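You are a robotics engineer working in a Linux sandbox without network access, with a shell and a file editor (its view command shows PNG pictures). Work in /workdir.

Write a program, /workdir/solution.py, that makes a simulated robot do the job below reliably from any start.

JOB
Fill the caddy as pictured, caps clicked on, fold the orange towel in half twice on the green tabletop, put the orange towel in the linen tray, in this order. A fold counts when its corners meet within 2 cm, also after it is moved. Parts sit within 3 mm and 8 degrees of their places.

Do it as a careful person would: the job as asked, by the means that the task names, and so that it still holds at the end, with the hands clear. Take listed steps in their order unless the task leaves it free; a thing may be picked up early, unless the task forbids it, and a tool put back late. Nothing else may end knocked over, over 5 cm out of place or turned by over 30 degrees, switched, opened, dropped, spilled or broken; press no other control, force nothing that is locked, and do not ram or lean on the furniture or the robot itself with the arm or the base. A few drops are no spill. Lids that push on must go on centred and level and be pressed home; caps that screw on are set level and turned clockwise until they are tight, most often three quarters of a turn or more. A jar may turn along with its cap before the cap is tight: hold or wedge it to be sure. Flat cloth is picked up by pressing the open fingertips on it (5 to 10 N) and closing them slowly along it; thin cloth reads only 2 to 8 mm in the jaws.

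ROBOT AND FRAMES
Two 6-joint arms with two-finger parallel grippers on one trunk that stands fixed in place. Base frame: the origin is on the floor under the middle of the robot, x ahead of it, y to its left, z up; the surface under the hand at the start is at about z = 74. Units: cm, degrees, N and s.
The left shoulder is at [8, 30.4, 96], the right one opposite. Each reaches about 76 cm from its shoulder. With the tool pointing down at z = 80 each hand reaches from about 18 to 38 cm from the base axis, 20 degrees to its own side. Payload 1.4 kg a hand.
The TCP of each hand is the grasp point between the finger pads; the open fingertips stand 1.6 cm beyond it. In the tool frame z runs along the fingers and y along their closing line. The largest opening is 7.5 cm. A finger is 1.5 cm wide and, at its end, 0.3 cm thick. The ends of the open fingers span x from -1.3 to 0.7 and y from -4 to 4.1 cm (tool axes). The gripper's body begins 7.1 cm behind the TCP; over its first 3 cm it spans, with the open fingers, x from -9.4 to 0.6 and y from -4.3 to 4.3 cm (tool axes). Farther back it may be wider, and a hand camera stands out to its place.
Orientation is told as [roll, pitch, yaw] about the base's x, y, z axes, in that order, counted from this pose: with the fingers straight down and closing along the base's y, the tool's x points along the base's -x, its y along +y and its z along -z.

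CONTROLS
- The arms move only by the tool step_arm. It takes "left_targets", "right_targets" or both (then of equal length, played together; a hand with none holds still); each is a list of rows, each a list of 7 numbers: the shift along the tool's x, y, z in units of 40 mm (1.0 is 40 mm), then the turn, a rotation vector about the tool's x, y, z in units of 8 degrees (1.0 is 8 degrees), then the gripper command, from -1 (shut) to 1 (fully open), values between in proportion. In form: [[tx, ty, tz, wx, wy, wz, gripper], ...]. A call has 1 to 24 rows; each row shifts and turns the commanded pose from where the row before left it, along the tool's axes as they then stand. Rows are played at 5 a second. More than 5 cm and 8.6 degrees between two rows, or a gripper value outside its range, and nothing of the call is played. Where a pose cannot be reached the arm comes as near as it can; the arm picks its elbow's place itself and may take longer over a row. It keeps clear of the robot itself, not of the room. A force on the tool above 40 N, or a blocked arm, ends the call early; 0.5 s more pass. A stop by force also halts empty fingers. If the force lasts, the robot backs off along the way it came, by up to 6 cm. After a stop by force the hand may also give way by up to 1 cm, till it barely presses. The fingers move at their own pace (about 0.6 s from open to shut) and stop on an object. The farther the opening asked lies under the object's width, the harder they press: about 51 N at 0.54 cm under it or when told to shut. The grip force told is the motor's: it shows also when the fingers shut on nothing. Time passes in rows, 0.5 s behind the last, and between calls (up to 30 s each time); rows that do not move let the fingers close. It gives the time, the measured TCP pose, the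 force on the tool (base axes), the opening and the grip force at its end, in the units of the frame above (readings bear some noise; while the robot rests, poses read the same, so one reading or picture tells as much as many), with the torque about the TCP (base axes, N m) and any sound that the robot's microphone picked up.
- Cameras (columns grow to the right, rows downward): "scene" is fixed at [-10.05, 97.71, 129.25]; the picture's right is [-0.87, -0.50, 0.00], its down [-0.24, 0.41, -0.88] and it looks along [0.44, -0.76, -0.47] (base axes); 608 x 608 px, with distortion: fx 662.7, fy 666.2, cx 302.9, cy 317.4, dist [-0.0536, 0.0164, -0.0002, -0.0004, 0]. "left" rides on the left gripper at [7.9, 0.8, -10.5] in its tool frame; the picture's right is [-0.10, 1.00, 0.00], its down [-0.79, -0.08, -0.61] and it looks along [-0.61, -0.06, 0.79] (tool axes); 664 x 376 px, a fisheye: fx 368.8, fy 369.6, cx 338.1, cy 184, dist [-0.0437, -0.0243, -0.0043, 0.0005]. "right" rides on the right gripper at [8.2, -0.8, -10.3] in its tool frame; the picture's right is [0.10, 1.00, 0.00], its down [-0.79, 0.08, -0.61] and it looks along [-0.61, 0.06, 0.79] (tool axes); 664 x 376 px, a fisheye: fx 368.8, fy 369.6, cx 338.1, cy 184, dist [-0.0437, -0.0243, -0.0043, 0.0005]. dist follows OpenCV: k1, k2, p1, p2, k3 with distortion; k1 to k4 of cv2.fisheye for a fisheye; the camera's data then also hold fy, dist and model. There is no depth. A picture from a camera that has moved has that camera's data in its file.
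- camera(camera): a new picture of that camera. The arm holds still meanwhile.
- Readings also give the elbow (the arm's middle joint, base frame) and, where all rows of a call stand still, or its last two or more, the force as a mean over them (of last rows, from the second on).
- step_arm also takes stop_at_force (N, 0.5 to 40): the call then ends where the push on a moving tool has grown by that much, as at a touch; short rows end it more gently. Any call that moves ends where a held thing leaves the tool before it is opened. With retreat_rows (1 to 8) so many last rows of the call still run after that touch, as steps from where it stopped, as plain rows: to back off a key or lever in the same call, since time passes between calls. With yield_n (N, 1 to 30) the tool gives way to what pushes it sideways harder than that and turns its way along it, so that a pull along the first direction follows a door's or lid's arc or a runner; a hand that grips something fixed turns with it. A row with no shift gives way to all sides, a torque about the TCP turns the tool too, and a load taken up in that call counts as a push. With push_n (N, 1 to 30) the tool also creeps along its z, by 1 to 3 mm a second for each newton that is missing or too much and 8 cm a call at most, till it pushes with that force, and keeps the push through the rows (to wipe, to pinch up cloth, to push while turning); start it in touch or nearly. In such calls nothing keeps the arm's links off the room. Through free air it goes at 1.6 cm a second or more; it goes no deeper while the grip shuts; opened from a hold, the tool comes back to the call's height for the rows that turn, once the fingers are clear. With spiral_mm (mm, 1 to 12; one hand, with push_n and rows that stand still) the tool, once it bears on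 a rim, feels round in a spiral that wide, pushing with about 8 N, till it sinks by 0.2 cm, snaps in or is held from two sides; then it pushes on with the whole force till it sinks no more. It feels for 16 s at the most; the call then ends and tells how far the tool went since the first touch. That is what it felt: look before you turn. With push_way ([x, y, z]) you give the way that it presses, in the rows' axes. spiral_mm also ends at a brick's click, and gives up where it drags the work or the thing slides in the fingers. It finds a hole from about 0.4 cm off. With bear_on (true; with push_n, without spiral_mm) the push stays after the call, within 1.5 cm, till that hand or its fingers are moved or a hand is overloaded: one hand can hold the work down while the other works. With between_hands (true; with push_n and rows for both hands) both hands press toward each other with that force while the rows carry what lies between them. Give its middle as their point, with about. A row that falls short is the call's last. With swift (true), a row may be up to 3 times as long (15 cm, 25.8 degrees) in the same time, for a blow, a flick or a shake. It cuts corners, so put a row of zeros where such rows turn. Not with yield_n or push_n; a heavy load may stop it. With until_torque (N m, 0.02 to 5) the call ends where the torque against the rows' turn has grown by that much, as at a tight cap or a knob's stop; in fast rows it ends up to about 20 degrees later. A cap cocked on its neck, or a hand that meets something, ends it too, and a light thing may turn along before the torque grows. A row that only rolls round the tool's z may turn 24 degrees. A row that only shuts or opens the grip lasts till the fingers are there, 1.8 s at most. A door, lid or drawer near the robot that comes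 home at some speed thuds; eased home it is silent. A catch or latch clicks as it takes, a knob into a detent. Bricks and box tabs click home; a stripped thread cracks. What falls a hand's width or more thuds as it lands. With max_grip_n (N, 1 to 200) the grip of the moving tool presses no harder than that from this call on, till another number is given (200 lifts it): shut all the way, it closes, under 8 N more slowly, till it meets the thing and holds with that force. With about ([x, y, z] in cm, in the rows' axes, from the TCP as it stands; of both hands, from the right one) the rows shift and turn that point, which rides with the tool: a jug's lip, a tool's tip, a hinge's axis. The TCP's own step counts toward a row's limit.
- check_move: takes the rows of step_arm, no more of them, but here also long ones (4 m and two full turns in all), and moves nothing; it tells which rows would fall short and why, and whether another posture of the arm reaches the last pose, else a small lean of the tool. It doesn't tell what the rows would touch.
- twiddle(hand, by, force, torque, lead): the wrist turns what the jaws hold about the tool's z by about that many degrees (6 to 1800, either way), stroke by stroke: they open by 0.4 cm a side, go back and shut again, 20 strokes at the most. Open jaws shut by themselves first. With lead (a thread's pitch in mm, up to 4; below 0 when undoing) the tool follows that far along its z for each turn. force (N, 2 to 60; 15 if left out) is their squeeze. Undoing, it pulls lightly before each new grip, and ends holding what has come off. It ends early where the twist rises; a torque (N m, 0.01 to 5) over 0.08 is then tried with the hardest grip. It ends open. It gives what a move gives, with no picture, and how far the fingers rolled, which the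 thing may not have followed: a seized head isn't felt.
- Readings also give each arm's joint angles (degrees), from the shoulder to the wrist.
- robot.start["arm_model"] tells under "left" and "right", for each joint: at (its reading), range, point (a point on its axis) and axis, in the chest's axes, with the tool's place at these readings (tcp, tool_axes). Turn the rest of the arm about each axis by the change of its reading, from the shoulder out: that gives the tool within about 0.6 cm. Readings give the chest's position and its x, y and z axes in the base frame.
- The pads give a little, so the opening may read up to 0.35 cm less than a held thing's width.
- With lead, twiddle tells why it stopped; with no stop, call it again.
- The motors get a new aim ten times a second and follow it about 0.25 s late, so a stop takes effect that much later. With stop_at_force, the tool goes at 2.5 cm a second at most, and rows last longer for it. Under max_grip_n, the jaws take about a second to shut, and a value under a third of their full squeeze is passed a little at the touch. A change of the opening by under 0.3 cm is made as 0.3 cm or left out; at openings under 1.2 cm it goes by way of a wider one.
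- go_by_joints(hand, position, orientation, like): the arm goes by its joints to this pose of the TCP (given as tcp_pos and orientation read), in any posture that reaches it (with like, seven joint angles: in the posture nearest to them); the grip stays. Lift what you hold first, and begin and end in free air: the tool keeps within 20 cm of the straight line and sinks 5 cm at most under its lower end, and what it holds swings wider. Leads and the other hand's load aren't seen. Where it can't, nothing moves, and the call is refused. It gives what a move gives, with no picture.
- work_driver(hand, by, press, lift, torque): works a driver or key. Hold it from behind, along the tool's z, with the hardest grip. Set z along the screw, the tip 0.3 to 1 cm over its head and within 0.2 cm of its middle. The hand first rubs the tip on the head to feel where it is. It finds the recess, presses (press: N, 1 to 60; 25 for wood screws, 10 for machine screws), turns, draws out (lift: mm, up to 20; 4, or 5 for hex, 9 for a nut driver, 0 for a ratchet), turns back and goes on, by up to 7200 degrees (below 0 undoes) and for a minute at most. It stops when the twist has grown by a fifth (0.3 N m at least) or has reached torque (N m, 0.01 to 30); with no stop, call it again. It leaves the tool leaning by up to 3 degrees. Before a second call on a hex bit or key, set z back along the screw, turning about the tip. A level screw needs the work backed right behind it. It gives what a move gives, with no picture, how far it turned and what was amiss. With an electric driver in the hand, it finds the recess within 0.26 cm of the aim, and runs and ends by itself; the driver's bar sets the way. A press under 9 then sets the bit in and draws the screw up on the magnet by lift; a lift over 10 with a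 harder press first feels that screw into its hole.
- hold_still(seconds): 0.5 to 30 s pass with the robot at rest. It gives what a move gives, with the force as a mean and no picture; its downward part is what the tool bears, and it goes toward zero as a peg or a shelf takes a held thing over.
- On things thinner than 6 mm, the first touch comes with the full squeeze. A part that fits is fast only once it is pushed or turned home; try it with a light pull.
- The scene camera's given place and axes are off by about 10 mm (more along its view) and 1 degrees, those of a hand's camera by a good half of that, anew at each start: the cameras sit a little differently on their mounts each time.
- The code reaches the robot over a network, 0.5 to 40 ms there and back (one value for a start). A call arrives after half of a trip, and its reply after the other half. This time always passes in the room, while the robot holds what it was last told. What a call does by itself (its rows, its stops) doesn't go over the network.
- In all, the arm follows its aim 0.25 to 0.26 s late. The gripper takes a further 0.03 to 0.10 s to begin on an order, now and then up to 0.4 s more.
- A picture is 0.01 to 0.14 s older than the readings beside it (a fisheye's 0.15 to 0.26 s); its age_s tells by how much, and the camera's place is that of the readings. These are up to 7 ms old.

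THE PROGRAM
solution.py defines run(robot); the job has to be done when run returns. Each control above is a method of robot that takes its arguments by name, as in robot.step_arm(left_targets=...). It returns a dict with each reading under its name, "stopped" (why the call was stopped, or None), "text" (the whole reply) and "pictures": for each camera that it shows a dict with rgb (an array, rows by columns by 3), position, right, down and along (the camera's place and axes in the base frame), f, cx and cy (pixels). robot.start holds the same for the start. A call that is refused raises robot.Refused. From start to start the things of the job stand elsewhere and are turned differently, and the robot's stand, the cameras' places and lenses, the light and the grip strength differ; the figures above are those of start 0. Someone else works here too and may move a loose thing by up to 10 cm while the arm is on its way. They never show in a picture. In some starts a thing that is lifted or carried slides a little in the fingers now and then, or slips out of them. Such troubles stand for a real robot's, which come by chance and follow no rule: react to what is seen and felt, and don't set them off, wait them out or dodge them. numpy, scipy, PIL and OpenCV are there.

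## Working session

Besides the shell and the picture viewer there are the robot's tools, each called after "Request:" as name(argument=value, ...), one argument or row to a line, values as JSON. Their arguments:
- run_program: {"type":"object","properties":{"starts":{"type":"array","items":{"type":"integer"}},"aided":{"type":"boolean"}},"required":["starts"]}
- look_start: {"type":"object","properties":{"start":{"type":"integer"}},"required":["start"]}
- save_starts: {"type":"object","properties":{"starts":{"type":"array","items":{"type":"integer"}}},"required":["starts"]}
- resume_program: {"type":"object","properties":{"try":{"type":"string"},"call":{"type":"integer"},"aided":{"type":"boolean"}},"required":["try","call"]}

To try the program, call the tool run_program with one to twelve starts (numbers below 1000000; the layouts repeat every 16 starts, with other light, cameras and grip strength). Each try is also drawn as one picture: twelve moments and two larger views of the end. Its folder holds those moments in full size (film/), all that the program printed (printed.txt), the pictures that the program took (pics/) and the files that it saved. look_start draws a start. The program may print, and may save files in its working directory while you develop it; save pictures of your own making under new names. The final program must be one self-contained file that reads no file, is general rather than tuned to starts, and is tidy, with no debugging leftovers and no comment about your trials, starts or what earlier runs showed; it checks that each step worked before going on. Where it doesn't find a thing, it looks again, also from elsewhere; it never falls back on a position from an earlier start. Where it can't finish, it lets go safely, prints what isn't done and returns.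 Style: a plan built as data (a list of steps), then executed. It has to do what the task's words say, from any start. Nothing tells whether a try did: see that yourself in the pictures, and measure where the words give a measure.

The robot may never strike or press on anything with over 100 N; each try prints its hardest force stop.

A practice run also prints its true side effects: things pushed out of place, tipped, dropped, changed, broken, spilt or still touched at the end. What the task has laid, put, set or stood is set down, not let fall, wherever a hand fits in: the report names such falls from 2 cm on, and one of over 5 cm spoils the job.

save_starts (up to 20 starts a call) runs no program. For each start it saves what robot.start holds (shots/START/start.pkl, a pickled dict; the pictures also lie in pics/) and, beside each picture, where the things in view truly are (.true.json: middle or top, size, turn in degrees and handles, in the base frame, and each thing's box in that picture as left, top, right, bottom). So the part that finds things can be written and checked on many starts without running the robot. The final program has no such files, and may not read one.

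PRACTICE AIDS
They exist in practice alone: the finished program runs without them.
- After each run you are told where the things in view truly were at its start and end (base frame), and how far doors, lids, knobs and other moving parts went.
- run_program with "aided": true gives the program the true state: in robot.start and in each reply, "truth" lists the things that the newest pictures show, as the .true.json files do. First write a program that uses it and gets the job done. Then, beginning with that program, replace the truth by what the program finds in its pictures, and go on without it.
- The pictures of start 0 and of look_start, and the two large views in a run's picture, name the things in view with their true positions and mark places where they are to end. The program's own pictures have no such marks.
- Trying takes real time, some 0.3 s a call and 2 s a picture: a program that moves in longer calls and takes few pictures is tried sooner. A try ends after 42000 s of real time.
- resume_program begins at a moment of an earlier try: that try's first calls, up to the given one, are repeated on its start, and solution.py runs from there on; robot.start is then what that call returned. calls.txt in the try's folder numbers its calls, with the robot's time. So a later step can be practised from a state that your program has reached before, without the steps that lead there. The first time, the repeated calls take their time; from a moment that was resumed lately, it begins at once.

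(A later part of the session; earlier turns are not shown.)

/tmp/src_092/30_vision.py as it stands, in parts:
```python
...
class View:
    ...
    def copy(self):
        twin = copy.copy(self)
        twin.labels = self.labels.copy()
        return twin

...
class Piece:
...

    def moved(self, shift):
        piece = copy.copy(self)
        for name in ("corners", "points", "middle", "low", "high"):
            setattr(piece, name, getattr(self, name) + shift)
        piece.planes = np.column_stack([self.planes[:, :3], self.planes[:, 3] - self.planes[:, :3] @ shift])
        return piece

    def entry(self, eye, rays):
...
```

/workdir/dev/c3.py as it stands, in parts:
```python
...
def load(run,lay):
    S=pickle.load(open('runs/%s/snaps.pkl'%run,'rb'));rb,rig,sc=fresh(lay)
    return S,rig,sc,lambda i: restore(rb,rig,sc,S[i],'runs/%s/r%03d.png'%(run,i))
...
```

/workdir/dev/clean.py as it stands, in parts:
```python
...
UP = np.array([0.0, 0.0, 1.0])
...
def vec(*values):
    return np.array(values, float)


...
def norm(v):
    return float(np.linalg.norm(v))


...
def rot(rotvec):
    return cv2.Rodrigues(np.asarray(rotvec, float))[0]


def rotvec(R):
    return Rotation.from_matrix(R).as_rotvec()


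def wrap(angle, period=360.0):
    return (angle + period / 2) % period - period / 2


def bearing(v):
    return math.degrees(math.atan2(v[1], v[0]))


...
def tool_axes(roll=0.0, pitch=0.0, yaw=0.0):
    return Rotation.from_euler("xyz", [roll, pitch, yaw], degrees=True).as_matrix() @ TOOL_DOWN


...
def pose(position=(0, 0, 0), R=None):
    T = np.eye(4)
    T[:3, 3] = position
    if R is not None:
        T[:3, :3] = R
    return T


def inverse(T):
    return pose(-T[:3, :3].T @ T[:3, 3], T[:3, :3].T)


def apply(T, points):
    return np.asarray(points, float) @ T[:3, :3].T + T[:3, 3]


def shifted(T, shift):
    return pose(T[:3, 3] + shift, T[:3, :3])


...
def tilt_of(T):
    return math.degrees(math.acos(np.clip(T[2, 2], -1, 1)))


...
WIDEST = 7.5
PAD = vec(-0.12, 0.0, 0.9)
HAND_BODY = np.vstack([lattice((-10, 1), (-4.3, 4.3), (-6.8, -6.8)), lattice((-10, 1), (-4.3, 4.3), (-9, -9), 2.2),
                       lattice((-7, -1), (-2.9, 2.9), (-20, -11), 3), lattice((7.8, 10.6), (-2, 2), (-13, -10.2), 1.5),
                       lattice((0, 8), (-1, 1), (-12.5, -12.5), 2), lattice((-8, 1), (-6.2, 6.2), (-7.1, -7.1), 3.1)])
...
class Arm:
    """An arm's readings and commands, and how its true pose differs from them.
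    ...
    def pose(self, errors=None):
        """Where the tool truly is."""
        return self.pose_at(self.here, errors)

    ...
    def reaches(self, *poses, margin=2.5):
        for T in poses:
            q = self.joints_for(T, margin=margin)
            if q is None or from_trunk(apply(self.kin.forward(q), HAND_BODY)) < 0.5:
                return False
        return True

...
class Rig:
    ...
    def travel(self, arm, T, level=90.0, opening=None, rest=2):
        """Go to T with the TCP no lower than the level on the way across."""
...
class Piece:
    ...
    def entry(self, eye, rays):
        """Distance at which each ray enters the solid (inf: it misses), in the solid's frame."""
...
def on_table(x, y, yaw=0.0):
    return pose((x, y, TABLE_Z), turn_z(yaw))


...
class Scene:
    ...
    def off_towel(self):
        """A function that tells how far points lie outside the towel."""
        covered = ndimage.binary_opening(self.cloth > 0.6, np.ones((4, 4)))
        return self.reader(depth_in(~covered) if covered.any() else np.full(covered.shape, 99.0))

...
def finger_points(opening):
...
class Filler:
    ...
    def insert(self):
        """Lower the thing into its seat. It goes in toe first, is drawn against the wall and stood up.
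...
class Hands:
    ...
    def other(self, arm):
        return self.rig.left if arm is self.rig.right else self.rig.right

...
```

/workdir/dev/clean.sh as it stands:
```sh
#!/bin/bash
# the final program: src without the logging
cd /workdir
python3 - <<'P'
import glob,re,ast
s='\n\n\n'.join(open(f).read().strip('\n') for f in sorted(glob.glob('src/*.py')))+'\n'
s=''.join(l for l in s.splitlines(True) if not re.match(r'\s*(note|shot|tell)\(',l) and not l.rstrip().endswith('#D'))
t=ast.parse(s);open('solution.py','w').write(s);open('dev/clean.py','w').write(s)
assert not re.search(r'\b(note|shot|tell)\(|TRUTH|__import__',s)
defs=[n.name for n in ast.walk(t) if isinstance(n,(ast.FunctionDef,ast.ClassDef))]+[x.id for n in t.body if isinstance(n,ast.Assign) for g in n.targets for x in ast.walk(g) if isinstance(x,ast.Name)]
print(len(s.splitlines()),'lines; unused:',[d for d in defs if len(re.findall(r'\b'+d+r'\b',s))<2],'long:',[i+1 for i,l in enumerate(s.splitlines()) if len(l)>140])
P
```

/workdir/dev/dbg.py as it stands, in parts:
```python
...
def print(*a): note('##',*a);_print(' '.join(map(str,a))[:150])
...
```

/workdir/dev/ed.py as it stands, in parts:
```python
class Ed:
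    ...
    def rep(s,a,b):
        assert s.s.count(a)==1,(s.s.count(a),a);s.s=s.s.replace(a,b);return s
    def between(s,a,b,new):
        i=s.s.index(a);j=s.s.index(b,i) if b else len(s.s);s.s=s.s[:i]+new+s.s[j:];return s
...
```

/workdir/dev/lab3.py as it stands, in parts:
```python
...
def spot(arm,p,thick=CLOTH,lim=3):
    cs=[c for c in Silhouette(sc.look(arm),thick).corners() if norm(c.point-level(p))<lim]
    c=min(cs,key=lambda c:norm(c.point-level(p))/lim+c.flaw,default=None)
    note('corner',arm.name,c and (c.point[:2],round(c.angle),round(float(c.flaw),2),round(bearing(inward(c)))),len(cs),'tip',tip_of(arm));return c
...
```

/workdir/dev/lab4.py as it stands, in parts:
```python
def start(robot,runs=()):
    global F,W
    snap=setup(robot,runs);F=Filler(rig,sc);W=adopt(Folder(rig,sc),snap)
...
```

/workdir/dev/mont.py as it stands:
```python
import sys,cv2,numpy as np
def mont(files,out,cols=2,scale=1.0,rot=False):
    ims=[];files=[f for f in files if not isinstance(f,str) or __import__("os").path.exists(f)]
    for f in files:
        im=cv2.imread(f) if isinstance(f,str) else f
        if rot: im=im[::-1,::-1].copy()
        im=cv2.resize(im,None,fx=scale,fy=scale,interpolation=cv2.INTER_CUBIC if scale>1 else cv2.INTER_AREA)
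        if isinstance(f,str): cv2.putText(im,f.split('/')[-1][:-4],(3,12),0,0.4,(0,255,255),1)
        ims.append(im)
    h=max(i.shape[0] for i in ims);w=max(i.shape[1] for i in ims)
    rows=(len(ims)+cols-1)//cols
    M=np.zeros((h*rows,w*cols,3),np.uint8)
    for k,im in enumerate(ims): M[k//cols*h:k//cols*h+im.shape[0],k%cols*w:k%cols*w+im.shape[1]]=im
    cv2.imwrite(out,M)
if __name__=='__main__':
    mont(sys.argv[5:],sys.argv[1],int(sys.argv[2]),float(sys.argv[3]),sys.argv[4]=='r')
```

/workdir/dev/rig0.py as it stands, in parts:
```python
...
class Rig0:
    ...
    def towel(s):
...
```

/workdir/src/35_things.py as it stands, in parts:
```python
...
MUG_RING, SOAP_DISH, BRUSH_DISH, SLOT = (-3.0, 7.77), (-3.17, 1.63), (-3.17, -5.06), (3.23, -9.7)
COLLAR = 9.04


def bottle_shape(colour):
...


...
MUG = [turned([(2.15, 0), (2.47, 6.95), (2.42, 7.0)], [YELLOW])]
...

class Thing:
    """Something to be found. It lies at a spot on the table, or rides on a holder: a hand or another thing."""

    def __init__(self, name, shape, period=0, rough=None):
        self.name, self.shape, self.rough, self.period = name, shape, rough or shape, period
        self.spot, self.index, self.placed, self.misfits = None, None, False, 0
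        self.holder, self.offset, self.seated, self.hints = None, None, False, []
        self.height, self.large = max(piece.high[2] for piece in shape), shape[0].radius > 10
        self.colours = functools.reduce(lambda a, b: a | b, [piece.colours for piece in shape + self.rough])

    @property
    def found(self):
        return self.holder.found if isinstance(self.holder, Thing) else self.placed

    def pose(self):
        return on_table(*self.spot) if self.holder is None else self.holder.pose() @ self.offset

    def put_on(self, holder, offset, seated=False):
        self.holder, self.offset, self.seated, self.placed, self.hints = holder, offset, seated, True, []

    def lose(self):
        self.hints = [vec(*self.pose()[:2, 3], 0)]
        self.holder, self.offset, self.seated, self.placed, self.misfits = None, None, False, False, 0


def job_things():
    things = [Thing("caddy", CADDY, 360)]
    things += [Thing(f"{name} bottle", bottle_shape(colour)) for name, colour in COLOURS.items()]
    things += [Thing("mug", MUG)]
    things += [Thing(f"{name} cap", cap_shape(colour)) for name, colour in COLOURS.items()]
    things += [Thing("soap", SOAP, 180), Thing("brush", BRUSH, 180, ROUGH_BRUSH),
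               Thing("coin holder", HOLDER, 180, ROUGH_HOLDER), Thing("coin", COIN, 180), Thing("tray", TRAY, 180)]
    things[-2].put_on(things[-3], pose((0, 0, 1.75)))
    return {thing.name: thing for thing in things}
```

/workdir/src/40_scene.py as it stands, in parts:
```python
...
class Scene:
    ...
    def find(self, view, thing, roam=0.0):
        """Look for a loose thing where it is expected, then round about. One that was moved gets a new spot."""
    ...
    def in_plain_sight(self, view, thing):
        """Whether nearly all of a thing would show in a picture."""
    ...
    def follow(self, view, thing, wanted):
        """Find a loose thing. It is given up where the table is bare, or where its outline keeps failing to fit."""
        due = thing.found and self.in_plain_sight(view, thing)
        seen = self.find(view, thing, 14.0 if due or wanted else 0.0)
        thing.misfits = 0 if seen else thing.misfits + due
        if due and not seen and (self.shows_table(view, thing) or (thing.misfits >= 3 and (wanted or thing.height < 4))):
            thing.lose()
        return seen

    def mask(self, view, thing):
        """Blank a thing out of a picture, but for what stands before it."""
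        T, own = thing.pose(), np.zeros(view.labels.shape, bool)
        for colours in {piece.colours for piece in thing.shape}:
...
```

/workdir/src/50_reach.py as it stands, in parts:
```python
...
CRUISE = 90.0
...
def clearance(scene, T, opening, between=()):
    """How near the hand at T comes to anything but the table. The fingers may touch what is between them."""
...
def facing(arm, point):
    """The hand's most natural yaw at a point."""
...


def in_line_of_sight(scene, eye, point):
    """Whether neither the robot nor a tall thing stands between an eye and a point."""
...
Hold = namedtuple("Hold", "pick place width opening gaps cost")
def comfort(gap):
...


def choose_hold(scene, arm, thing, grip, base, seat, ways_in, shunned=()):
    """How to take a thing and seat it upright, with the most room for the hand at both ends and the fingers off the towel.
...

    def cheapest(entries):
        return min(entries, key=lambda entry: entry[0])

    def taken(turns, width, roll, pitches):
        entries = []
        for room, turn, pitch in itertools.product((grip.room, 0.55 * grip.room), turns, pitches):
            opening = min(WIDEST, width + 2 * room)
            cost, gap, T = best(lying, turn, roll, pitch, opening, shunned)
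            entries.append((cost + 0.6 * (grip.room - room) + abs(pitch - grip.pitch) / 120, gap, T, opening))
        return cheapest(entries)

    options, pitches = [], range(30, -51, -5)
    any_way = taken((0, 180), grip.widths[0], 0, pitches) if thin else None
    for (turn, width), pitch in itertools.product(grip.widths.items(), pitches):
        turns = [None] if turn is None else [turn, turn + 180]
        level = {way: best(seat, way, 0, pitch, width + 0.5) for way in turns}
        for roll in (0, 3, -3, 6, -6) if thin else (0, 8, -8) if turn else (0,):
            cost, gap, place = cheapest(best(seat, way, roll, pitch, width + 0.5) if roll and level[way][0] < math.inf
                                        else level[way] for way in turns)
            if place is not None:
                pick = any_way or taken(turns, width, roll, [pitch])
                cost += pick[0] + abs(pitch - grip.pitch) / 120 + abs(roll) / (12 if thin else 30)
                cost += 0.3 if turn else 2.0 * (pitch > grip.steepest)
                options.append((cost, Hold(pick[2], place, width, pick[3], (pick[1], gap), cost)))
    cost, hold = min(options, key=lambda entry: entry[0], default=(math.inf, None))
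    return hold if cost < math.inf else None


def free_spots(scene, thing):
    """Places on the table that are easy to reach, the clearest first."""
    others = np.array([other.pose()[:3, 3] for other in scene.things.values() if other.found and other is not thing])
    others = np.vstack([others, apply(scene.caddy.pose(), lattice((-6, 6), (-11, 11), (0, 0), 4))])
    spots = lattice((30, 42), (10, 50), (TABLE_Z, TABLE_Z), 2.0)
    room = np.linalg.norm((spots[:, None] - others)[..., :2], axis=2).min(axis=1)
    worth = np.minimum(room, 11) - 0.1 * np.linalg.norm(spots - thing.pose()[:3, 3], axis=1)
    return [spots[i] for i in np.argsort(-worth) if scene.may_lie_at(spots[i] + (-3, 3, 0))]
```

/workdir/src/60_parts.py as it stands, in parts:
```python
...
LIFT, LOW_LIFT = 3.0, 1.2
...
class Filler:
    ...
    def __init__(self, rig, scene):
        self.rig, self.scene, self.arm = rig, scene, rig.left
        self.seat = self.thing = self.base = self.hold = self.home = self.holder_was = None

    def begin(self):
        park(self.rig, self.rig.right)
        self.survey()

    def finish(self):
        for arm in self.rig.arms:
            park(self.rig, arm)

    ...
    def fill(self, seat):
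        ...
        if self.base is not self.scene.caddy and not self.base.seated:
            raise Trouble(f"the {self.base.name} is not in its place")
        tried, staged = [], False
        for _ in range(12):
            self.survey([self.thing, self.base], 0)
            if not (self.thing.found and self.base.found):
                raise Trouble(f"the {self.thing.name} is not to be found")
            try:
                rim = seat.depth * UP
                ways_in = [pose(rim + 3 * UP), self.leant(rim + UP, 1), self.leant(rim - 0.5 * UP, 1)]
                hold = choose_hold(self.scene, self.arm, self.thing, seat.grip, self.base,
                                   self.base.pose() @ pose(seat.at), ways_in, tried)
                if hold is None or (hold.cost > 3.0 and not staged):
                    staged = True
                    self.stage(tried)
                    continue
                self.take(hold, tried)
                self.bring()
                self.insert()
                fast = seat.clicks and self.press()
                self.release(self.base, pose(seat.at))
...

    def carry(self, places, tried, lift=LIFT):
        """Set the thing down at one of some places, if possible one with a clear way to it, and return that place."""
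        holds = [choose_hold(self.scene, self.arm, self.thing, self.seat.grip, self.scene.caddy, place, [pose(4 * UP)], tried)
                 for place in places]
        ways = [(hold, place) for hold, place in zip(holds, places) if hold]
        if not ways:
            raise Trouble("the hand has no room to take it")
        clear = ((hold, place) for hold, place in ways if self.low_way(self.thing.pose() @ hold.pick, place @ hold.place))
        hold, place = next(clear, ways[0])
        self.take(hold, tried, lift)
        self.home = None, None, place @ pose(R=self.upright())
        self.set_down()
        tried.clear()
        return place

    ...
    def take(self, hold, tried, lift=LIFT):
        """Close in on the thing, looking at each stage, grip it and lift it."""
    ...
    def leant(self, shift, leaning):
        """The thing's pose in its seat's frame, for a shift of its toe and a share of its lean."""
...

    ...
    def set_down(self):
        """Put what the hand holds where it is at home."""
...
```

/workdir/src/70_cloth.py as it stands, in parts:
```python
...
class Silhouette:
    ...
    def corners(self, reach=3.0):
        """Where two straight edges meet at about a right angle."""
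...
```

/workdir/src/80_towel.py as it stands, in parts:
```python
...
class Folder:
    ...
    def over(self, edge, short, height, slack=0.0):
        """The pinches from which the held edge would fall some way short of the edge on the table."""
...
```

View /workdir/v/m.png

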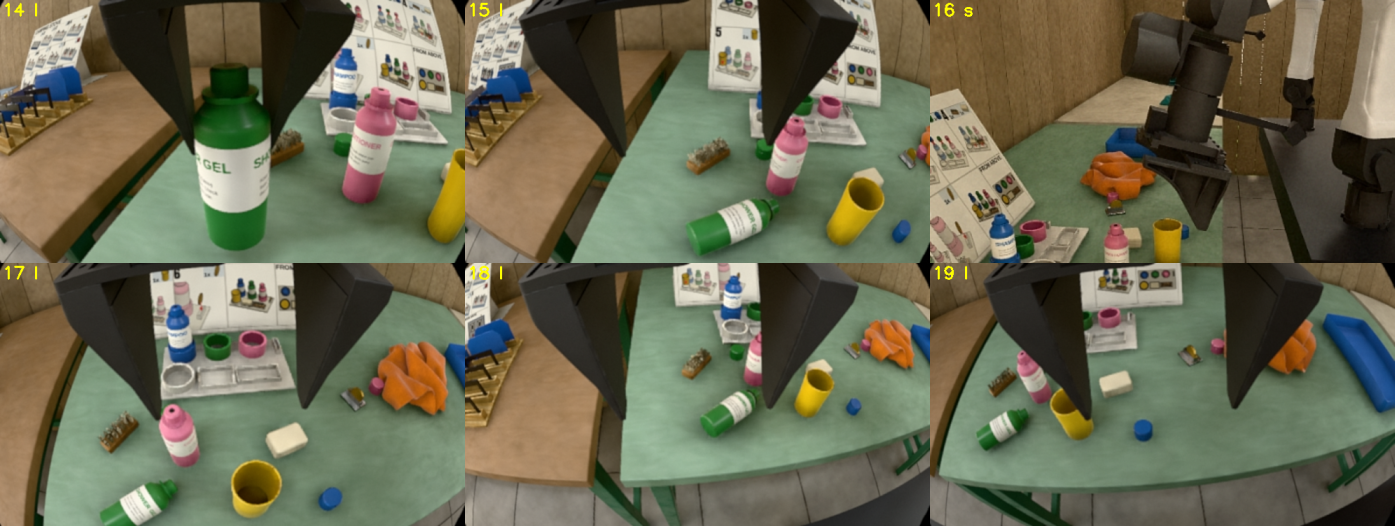

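```bash
cd /workdir && cat dev/ov.py | head -60; cat dev/res.py; cat dev/full.py; cat dev/dbg.py; grep -n "\.moved(" src/*.py
```

```text
"""offline views from a run's snapshots"""
import glob,pickle,sys,os,re,functools
sys.path.insert(0,'/workdir/dev')
from mont import mont
for f in sorted(glob.glob('/workdir/src/*.py')): exec(open(f).read())
def note(*a): pass
np.set_printoptions(suppress=True,linewidth=200,precision=2)
exec(open('/workdir/dev/res.py').read().replace("pickle.load(open('/workdir/runs/%s/snaps.pkl'%run,'rb'))","snaps(run)"))
@functools.cache
def snaps(run): return pickle.load(open('/workdir/runs/%s/snaps.pkl'%run,'rb'))
def oldview(run,i):
    run=glob.glob('/workdir/runs/%s*'%run)[0].split('/')[-1];s=snaps(run)[i]
    class Rb:
        start={}
        def camera(camera): return {'pictures':{camera:dict(s['pic'],rgb=cv2.imread('/workdir/runs/%s/r%03d.png'%(run,i))[...,::-1])}}
    rig,sc,snap=resumed(Rb,[(run,i)]);return sc.look(getattr(rig,s['arm']))
def world(run,i):
    s=snaps(run)[i]
    class Rb:
        start={}
        def camera(camera): return {'pictures':{camera:dict(s['pic'],rgb=cv2.imread('/workdir/runs/%s/r%03d.png'%(run,i))[...,::-1])}}
    return resumed(Rb,[(run,i)])
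def stepsnap(run,name):
    return [int(re.search(r'\[(\d+)',l).group(1)) for l in open('/workdir/runs/%s/log.txt'%run) if 'STEP '+name in l]
FULL=[r for r in ['072_start45','073_start50','073_start55','081_start64','081_start70','086_start65','086_start67','087_start68','087_start74','088_start72','088_start75','089_start73','089_start76','089_start78','089_start79','091_start85','091_start87','091_start88','091_start108'] if os.path.getsize('/workdir/runs/%s/snaps.pkl'%r)]
def resumed(robot,runs):
    class F: start=pickle.load(open('/workdir/shots/0/start.pkl','rb'))
    rig=Rig(F);sc=Scene(rig);rig.robot=robot
    name,pic=next(iter((robot.start.get('pictures') or {0:{'position':0}}).items()))
    allsn=[(norm(vec(*s['pic']['position'])-pic['position']),run,i,s) for run,i in runs for s in [pickle.load(open('/workdir/runs/%s/snaps.pkl'%run,'rb'))[i]]]
    d,run,i,snap=min(allsn,key=lambda e:e[0]);note('resumed',run,i,d)
    n=len(snap['mean']);sc.mean[:n]=snap['mean'];sc.cov[:n,:n]=snap['cov']
    for a in rig.arms: vars(a).update(copy.deepcopy(snap['arms'][a.name]))
    for n,(h,o,pl,se) in snap['things'].items():
        t=sc.things[n];t.holder=None if h is None else sc.things.get(h) or getattr(rig,h);t.offset=o;t.placed=pl;t.seated=se
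    if 'bare' in snap: sc.bare=np.unpackbits(snap['bare'])[:sc.bare.size].reshape(sc.bare.shape)>0
    if 'cloth' in snap: sc.cloth=snap['cloth'].astype(float)
    return rig,sc,snap
def gap():
    C=truec()[:,:2];return round(float(cdist(C,C).max()),1)
_tell=tell
def tell(label=''): _tell(label+(' MAX %s'%gap() if 'orange towel' in TRUTH and gap()<12 else ''))
_finit=Folder.__init__
def _finit2(self,*a): _finit(self,*a);adopt(self,TDBG.get('snap'))
Folder.__init__=_finit2
def go_on(robot,runs=(),first=None,last=None,tries=None):
    global Scene
    rig,sc,snap=begin(robot,runs);TDBG['snap']=snap;S=Scene;Scene=lambda r:sc;steps=plan(rig);Scene=S;n=[s.name for s in steps]
    steps=steps[n.index(first) if first else 0:n.index(last)+1 if last else None];n=[s.name for s in steps]
    steps=[s._replace(needs=s.needs if s.needs in n else None,tries=tries or s.tries) for s in steps]
    try: print('left:',execute(steps,rig))
    finally: dump()
import time,pickle
np.set_printoptions(suppress=True,linewidth=250,precision=2)
NAMES={'caddy':'shower caddy','blue bottle':'shampoo bottle','green bottle':'shower gel bottle','pink bottle':'conditioner bottle','mug':'tooth mug','blue cap':'blue bottle cap','green cap':'green bottle cap','pink cap':'pink bottle cap','soap':'guest soap','brush':'small nail brush','coin holder':'token holder','coin':'shower coin'}
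TRUTH={};SNAPS=[];KEYS=set()
_print=print;LOG=open('log.txt','w')
def note(*a): _print('  [%d]'%(len(SNAPS)-1),*a,file=LOG,flush=True)
def print(*a): note('##',*a);_print(' '.join(map(str,a))[:150])
def snapshot(sc):
    return dict(bare=np.packbits(sc.bare),cloth=sc.cloth.astype(np.float16),mean=sc.mean.copy(),cov=sc.cov.copy(),arms={a.name:{k:copy.deepcopy(v) for k,v in vars(a).items() if k not in('errors','index','kin')} for a in sc.rig.arms},
        things={n:(t.holder.name if t.holder else None,t.offset,t.placed,t.seated) for n,t in sc.things.items()})
_look=Scene.look
def _look2(self,arm):
    rb=self.rig.robot;snap=snapshot(self);snap['arm']=arm.name
    class P:
        def camera(s,camera):
            p=rb.camera(camera=camera);snap['truth']=p.get('truth',[]);snap['pic']={k:v for k,v in p['pictures'][camera].items() if k!='rgb'};return p
    self.rig.robot=P()
    try: v=_look(self,arm)
    finally: self.rig.robot=rb
    for t in snap['truth']: TRUTH[t['name']]=t
    v.number=len(SNAPS);SNAPS.append(snap);cv2.imwrite('r%03d.png'%v.number,v.rgb[...,::-1].astype(np.uint8));return v
Scene.look=_look2
_update=Scene.update
def _update2(self,view,wanted=None):
    seen=_update(self,view,wanted)
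    im=np.ascontiguousarray(view.rgb[...,::-1].astype(np.uint8))
    for t in self.things.values():
        if t.found:
            for x in outline(view,t.shape,t.pose(),self.around(view,t))[1]: cv2.circle(im,tuple(np.rint(x*16).astype(int)),10,(0,0,255) if t in seen else (255,255,0),-1,cv2.LINE_AA,4)
    cv2.imwrite('o%03d.jpg'%view.number,im[::-1,::-1])
    return seen
Scene.update=_update2
_take=Rig.take
def _take2(self,reply):
    new=[k for k in reply if not k.startswith(('left','right','chest')) and k not in('stopped','text','t','pictures','truth','stops so far')]
    if new: note('REPLY t',reply.get('t'),{k:reply[k] for k in new})
    _take(self,reply)
Rig.take=_take2
def tru(n): return np.array(TRUTH[NAMES[n]]['centre']) if NAMES[n] in TRUTH else np.zeros(3)
def dump(): pickle.dump(SNAPS,open('snaps.pkl','wb'))
src/40_scene.py:259:        shape = [piece.moved(-about) for piece in thing.shape]
```

```bash
cd /workdir && cp solution.py /tmp/keep.py && dev/clean.sh && cp /tmp/keep.py solution.py && cat > dev/rm.py <<'E'
import sys,pickle;sys.path.insert(0,'dev')
from clean import *
st=pickle.load(open('shots/0/start.pkl','rb'))
arm=Arm('left',st);print(arm.kin.limits)
def rng(x,y,z,yaw):
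    ok=[]
    for p in range(-75,76,5):
        R=tool_axes(0,p,yaw);T=pose(vec(x,y,74+z)-R@PAD,R)
        if apply(T,HAND_BODY)[:,2].min()>74.8 and apply(T,finger_points(5.0))[:,2].min()>74.2 and arm.reaches(T,shifted(T,4*UP),margin=3): ok.append(p)
    return f"{min(ok):4d}..{max(ok):3d}" if ok else '    --   '
for z in (1.9,6.0):
  print('z',z,'yaws',list(range(-150,181,30)))
  for x,y in ((26,30),(30,30),(36,30),(42,30),(48,30),(54,30),(36,45),(36,15),(45,10)):
    print(x,y,' '.join(rng(x,y,z,yaw) for yaw in range(-150,181,30)))
E
python3 dev/rm.py
```

```text
2733 lines; unused: [] long: []
[[-148.  173.]
 [ -88.  118.]
 [  19.  175.]
 [ -88.   88.]
 [   2.  178.]
 [-118.  118.]]
z 1.9 yaws [-150, -120, -90, -60, -30, 0, 30, 60, 90, 120, 150, 180]
26 30     --      -5.. 10  -35.. 40  -35.. 40   -5.. 40   -5.. 40   -5.. 40  -35.. 40  -35.. 40   -5.. 10     --        --   
30 30     --      -5.. 40  -40.. 40  -50.. 40  -20.. 40  -15.. 40  -20.. 40  -50.. 40  -40.. 40   -5.. 40     --        --   
36 30     --       0.. 40  -45.. 40  -50.. 40  -50.. 35  -50.. 30  -50.. 35  -50.. 40  -45.. 40    0.. 40     --        --   
42 30     --       0.. 40  -50.. 40  -50.. 40  -50.. 25  -50.. 20  -50.. 25  -50.. 40  -50.. 40    0.. 40     --        --   
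48 30     --       0.. 40  -50.. 40  -50.. 25  -50.. 15  -50.. 10  -50.. 15  -50.. 25  -50.. 40    0.. 40     --        --   
54 30     --       5.. 40  -50.. 40  -50..  5  -50..  0  -50.. -5  -50..  0  -50..  5  -50.. 40    5.. 40     --        --   
36 45     --        --      -5.. 40  -50.. 40  -50.. 40  -50.. 30  -50.. 25  -50.. 30  -50.. 40  -40.. 40    5.. 40     --   
36 15    5.. 40  -40.. 40  -50.. 40  -50.. 30  -50.. 25  -50.. 30  -50.. 40  -50.. 40   -5.. 40     --        --        --   
45 10   10.. 40  -50.. 40  -50.. 20  -50.. 10  -50..  5  -50.. 10  -50.. 20  -50.. 40   -5.. 40     --        --        --   
z 6.0 yaws [-150, -120, -90, -60, -30, 0, 30, 60, 90, 120, 150, 180]
26 30     --      -5.. 15  -35.. 60  -35.. 60  -25.. 50  -10.. 45  -25.. 50  -35.. 60  -35.. 60   -5.. 15     --        --   
30 30     --      -5.. 60  -40.. 60  -65.. 55  -30.. 40  -25.. 35  -30.. 40  -65.. 55  -40.. 60   -5.. 60     --        --   
36 30     --       0.. 60  -45.. 60  -65.. 45  -65.. 30  -55.. 25  -65.. 30  -65.. 45  -45.. 60    0.. 60     --        --   
42 30     --       0.. 60  -50.. 60  -65.. 35  -65.. 20  -65.. 15  -65.. 20  -65.. 35  -50.. 60    0.. 60     --        --   
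48 30     --       0.. 60  -50.. 55  -65.. 20  -65.. 10  -65..  5  -65.. 10  -65.. 20  -50.. 55    0.. 60     --        --   
54 30     --       5.. 60  -45.. 40  -65..  0  -65.. -5  -65.. -5  -65.. -5  -65..  0  -45.. 40    5.. 60     --        --   
36 45     --        --      -5.. 60  -50.. 60  -65.. 35  -65.. 25  -65.. 20  -65.. 25  -65.. 40  -40.. 60    5.. 60     --   
36 15    5.. 55  -40.. 60  -65.. 40  -65.. 25  -65.. 20  -65.. 25  -65.. 35  -50.. 60   -5.. 60     --        --        --   
45 10   10.. 60  -50.. 60  -65.. 15  -65..  5  -65..  5  -65..  5  -65.. 15  -55.. 50   -5.. 60     --        --        --   
```

```bash
cd /workdir && cp -r src /tmp/src_before_lying && python3 - <<'E'
import sys;sys.path.insert(0,'dev')
from ed import Ed
with Ed('src/30_vision.py') as e:
    e.rep('''    def moved(self, shift):
        piece = copy.copy(self)
        for name in ("corners", "points", "middle", "low", "high"):
            setattr(piece, name, getattr(self, name) + shift)
        piece.planes = np.column_stack([self.planes[:, :3], self.planes[:, 3] - self.planes[:, :3] @ shift])
        return piece
''','''    def moved(self, T):
        piece = copy.copy(self)
        piece.corners, piece.points, piece.middle = (apply(T, points) for points in (self.corners, self.points, self.middle))
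        piece.tangents, piece.first, piece.second = (ways @ T[:3, :3].T for ways in (self.tangents, self.first, self.second))
        piece.low, piece.high = piece.corners.min(axis=0), piece.corners.max(axis=0)
        piece.planes, piece.is_round = self.planes @ inverse(T), self.is_round and tilt_of(T) < 1
        return piece
''')
with Ed('src/35_things.py') as e:
    e.rep('''class Thing:
    """Something to be found. It lies at a spot on the table, or rides on a holder: a hand or another thing."""

    def __init__(self, name, shape, period=0, rough=None):
        self.name, self.shape, self.rough, self.period = name, shape, rough or shape, period
''','''def on_its_side(radius, flare=0.0):
    """The pose of a round thing that lies with its top toward x and its waist over the origin."""
    return pose((-WAIST, 0, radius), rot((0, math.radians(90 - flare), 0)))


class Thing:
    """Something to be found. It is at a spot on the table, or rides on a holder: a hand or another thing."""

    def __init__(self, name, shape, period=0, rough=None, tipping=None):
        self.name, self.shape, self.rough, self.period = name, shape, rough or shape, period
        self.upright, self.tipping, self.tipped, self.strayed = shape, tipping, False, False
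''')
    e.rep('''        self.holder, self.offset, self.seated, self.placed, self.misfits = None, None, False, False, 0
''','''        self.holder, self.offset, self.seated, self.placed, self.misfits, self.strayed = None, None, False, False, 0, True

    def tip(self, tipped):
        """Think of the thing as lying on its side, or as standing."""
        self.shape = self.rough = [piece.moved(self.tipping) for piece in self.upright] if tipped else self.upright
        self.tipped, self.period, self.height = tipped, 360 * tipped, max(piece.high[2] for piece in self.shape)
''')
    e.rep('''COLLAR = 9.04
''','''COLLAR, WAIST = 9.04, 5.5
''')
    e.rep('''Thing(f"{name} bottle", bottle_shape(colour)) for''','''Thing(f"{name} bottle", bottle_shape(colour), tipping=on_its_side(1.9)) for''')
    e.rep('''Thing("mug", MUG)]''','''Thing("mug", MUG, tipping=on_its_side(2.15, 2.6))]''')
with Ed('src/40_scene.py') as e:
    e.rep('piece.moved(-about)','piece.moved(pose(-about))')
    e.rep('''        """Find a loose thing. It is given up where the table is bare, or where its outline keeps failing to fit."""
        due = thing.found and self.in_plain_sight(view, thing)
        seen = self.find(view, thing, 14.0 if due or wanted else 0.0)
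''','''        """Find a loose thing. It is given up where the table is bare, or where its outline keeps failing to fit.

        One that has strayed may have fallen over.
        """
        due = thing.found and self.in_plain_sight(view, thing)
        seen = self.find(view, thing, 14.0 if due or wanted else 0.0)
        if thing.strayed and not thing.found and thing.tipping is not None:
            thing.tip(not thing.tipped)
            seen = self.find(view, thing)
            thing.tip(seen and thing.tipped)
''')
with Ed('src/50_reach.py') as e:
    s=e.s if hasattr(e,'s') else None
E
cat dev/ed.py; grep -n "choose_hold\|comfort(\|free_spots\|\.upright" src/*.py
```

```text
class Ed:
    def __init__(s,f): s.f='/workdir/'+f;s.s=open(s.f).read()
    def rep(s,a,b):
        assert s.s.count(a)==1,(s.s.count(a),a);s.s=s.s.replace(a,b);return s
    def between(s,a,b,new):
        i=s.s.index(a);j=s.s.index(b,i) if b else len(s.s);s.s=s.s[:i]+new+s.s[j:];return s
    def __enter__(s): return s
    def __exit__(s,t,*a):
        if t is None: open(s.f,'w').write(s.s)
src/35_things.py:82:        self.upright, self.tipping, self.tipped, self.strayed = shape, tipping, False, False
src/35_things.py:104:        self.shape = self.rough = [piece.moved(self.tipping) for piece in self.upright] if tipped else self.upright
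src/50_reach.py:95:def comfort(gap):
src/50_reach.py:99:def choose_hold(scene, arm, thing, grip, base, seat, ways_in, shunned=()):
src/50_reach.py:117:            cost = abs(wrap(yaw - facing(arm, at[:3, 3]))) / 150 + 0.8 * repeats + 0.5 * (hidden + snag) - comfort(gap)
src/50_reach.py:123:                return cost + comfort(gap) - comfort(least), least, inverse(at) @ T
src/50_reach.py:154:def free_spots(scene, thing):
src/60_parts.py:100:                hold = choose_hold(self.scene, self.arm, self.thing, seat.grip, self.base,
src/60_parts.py:120:        spots = free_spots(self.scene, self.thing)[::3]
src/60_parts.py:125:        holds = [choose_hold(self.scene, self.arm, self.thing, self.seat.grip, self.scene.caddy, place, [pose(4 * UP)], tried)
src/60_parts.py:133:        self.home = None, None, place @ pose(R=self.upright())
src/60_parts.py:246:        seated = self.base.pose() @ pose(self.seat.at) @ self.leant(shift, leaning) @ pose(R=self.upright())
src/60_parts.py:284:            sunk, tilt = self.seat.depth - z, tilt_of(self.thing.pose() @ pose(R=self.upright().T))
```

```bash
cd /workdir && python3 - <<'E'
import sys;sys.path.insert(0,'dev')
from ed import Ed
with Ed('src/50_reach.py') as e:
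    e.between('def choose_hold(','def free_spots(','''def cheapest(entries):
    return min(entries, key=lambda entry: entry[0], default=(math.inf, None))


class Holds:
    """Ways to take a thing and put it in a seat, with the most room for the hand at both ends and the fingers off the towel.

    ways_in are the poses, in the seat's frame, that the thing passes on its way there.
    """

    def __init__(self, scene, arm, thing, grip, shunned, base=None, ways_in=(pose(4 * UP),)):
        self.scene, self.arm, self.grip, self.shunned, self.ways_in = scene, arm, grip, shunned, ways_in
        self.thin, self.start, self.off_towel = thing.name == "coin", thing.pose(), scene.off_towel()
        self.between = (thing, thing.holder, None if base is scene.caddy else base)

    def best(self, at, turn, roll, pitch, opening):
        """The cost, the room and the pose of the best hand for the thing at a place."""
        scene, arm, taking, ranked = self.scene, self.arm, at is self.start, []
        for yaw in range(-120, 121, 10) if turn is None else [wrap(bearing(at[:3, 0]) + turn)]:
            R = tool_axes(roll, pitch, yaw)
            T = pose(apply(at, (0, 0, self.grip.height)) - R @ self.grip.point, R)
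            gap = clearance(scene, T, opening, self.between)
            cost = abs(wrap(yaw - facing(arm, at[:3, 3]))) / 150 - comfort(gap)
            if taking:
                repeats = sum(math.degrees(norm(rotvec(R @ other.T))) < 14 for other in self.shunned)
                hidden = not in_line_of_sight(scene, apply(T, arm.mount[:3, 3]) + 3 * UP, at[:3, 3] + UP)
                snag = max(0.0, 3 - self.off_towel(apply(T, finger_points(round(opening, 1))[:40])).min())
                cost += 0.8 * repeats + 0.5 * (hidden + snag)
            ranked.append((cost, gap, T))
        for cost, gap, T in sorted(ranked, key=lambda entry: entry[0]):
            passed = [shifted(T, 5 * UP)] if taking else [at @ way @ inverse(at) @ T for way in self.ways_in]
            if gap > -0.6 and arm.reaches(T, *passed, margin=3.0):
                least = min(gap, clearance(scene, passed[-1], opening, self.between))
                return cost + comfort(gap) - comfort(least), least, inverse(at) @ T
        return math.inf, None, None

    def taken(self, turns, width, roll, pitches):
        entries, grip = [], self.grip
        for room, turn, pitch in itertools.product((grip.room, 0.55 * grip.room), turns, pitches):
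            opening = min(WIDEST, width + 2 * room)
            cost, gap, T = self.best(self.start, turn, roll, pitch, opening)
            entries.append((cost + 0.6 * (grip.room - room) + abs(pitch - grip.pitch) / 120, gap, T, opening))
        return cheapest(entries)

    def level(self, seat):
        """The best hold that keeps the thing the same way up, or None.

        A thing may square up to jaws that are rolled against it, so its seat has to be within reach without the roll as well.
        """
        grip, options, pitches = self.grip, [], range(30, -51, -5)
        any_way = self.taken((0, 180), grip.widths[0], 0, pitches) if self.thin else None
        for (turn, width), pitch in itertools.product(grip.widths.items(), pitches):
            turns = [None] if turn is None else [turn, turn + 180]
            square = {way: self.best(seat, way, 0, pitch, width + 0.5) for way in turns}
            for roll in (0, 3, -3, 6, -6) if self.thin else (0, 8, -8) if turn else (0,):
                cost, gap, place = cheapest(self.best(seat, way, roll, pitch, width + 0.5) if roll and square[way][0] < math.inf
                                            else square[way] for way in turns)
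                if place is not None:
                    pick = any_way or self.taken(turns, width, roll, [pitch])
                    cost += pick[0] + abs(pitch - grip.pitch) / 120 + abs(roll) / (12 if self.thin else 30)
                    cost += 0.3 if turn else 2.0 * (pitch > grip.steepest)
                    options.append((cost, Hold(pick[2], place, width, pick[3], (pick[1], gap), cost)))
        return cheapest(option for option in options if option[0] < math.inf)[1]

    def righting(self, seat):
        """The best hold that turns a thing from its side onto its bottom, or None. The hand pitches by a right angle."""
        width, options = self.grip.widths[0], []
        for pitch in (40, 35, 30, 25, -30, -35, -40, -45, -50):
            pick = self.taken([0 if pitch > 0 else 180], width, 0, [pitch])
            if pick[0] < math.inf:
                cost, gap, place = self.best(seat, None, 0, pitch - 90 * np.sign(pitch), width + 0.5)
                options.append((cost + pick[0], Hold(pick[2], place, width, pick[3], (pick[1], gap), cost + pick[0])))
        return cheapest(option for option in options if option[0] < math.inf)[1]


''')
with Ed('src/60_parts.py') as e:
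    e.rep('''                rim = seat.depth * UP
                ways_in = [pose(rim + 3 * UP), self.leant(rim + UP, 1), self.leant(rim - 0.5 * UP, 1)]
                hold = choose_hold(self.scene, self.arm, self.thing, seat.grip, self.base,
                                   self.base.pose() @ pose(seat.at), ways_in, tried)
''','''                if self.thing.tipped:
                    self.stand_up(tried)
                    continue
                rim = seat.depth * UP
                ways_in = [pose(rim + 3 * UP), self.leant(rim + UP, 1), self.leant(rim - 0.5 * UP, 1)]
                holds = Holds(self.scene, self.arm, self.thing, seat.grip, tried, self.base, ways_in)
                hold = holds.level(self.base.pose() @ pose(seat.at))
''')
    e.rep('''    def carry(self, places, tried, lift=LIFT):''','''    def stand_up(self, tried):
        """Stand a thing that has fallen over on a free spot. Where it lies awkwardly, lay it crosswise on one first."""
        scene, thing = self.scene, self.thing
        holds, spots = Holds(scene, self.arm, thing, self.grip, tried), free_spots(scene, thing)[:30:5]
        seats = [pose(spot + (WAIST - self.grip.height) * UP) for spot in spots]
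        cost, way = cheapest((hold.cost, (hold, seat)) for seat, hold in zip(seats, map(holds.righting, seats)) if hold)
        if cost > 3.0 and not (way and self.laid_out):
            self.carry([on_table(*spot[:2], bearing(spot - self.arm.kin.points[0]) + turn) for spot in spots for turn in (70, -70)], tried)
            self.laid_out = True
            return
        hold, seat = way
        self.take(hold, tried)
        self.rig.travel(self.arm, shifted(seat @ hold.place, 4 * UP), CRUISE + 4)
        thing.offset, self.laid_out = thing.offset @ thing.tipping, False
        thing.tip(False)
        self.home = None, None, on_table(*seat[:2, 3], bearing(thing.pose()[:3, 0]))
        self.set_down()
        tried.clear()

    def carry(self, places, tried, lift=LIFT):''')
    e.rep('''        holds = [choose_hold(self.scene, self.arm, self.thing, self.seat.grip, self.scene.caddy, place, [pose(4 * UP)], tried)
                 for place in places]
''','''        holds = map(Holds(self.scene, self.arm, self.thing, self.grip, tried).level, places)
''')
    e.rep('''self.thing, self.seat.grip
        self.hold = hold''','''self.thing, self.grip
        self.hold = hold''')
    e.rep('''self.home = self.holder_was = None

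''','''self.home = self.holder_was = None
        self.laid_out = False

    @property
    def grip(self):
        grip = self.seat.grip
        return grip._replace(height=self.thing.height / 2, widths={0: grip.widths[None]}) if self.thing.tipped else grip

''')
E
grep -n "\.gaps" src/*.py; ls runs/096_start119/pics | head -5; cat runs/096_start119/pics/015*.json | head -30; ls runs | tail -22; grep -n "STEP" runs/091_start85/log.txt | head -12
```

```text
src/60_parts.py:235:        note("took", arm.width, vec(*hold.gaps, hold.cost), tool_angles(arm.pose()[:3, :3]), tool_angles((self.base.pose() @ hold.place)[:3, :3]), apply(inverse(arm.pose()), thing.pose()[:3, 3]) - inverse(hold.pick)[:3, 3])
000_left.json
000_left.png
000_right.json
000_right.png
000_scene.json
{"position": [19.76, 35.61, 97.8], "right": [-0.0526, 0.9976, 0.0454], "down": [0.5812, -0.0063, 0.8136], "along": [0.812, 0.0693, -0.5796], "f": 368.8, "cx": 338.1, "cy": 184.0, "fy": 369.6, "dist": [-0.0437, -0.0243, -0.0043, 0.0005], "model": "fisheye", "age_s": 0.198}093_start89
093_start91
093_start93
093_start94
093_start95
094_start101
094_start105
094_start111
094_start99
095_start112
095_start113
095_start114
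095_start116
095_start118
096_start115
096_start119
096_start120
096_start122
096_start123
096_start124
096_start125
096_start126
1:  [-1 c0] STEP look over the table
2:  [2 c10] STEP seat the blue bottle
8:  [14 c44] STEP seat the green bottle
13:  [24 c73] STEP seat the pink bottle
18:  [34 c102] STEP seat the blue cap
25:  [42 c128] STEP seat the green cap
33:  [50 c153] STEP seat the pink cap
46:  [68 c209] STEP seat the soap
51:  [77 c235] STEP seat the brush
55:  [85 c257] STEP seat the mug
59:  [93 c280] STEP seat the coin
64:  [103 c311] STEP find the towel
```

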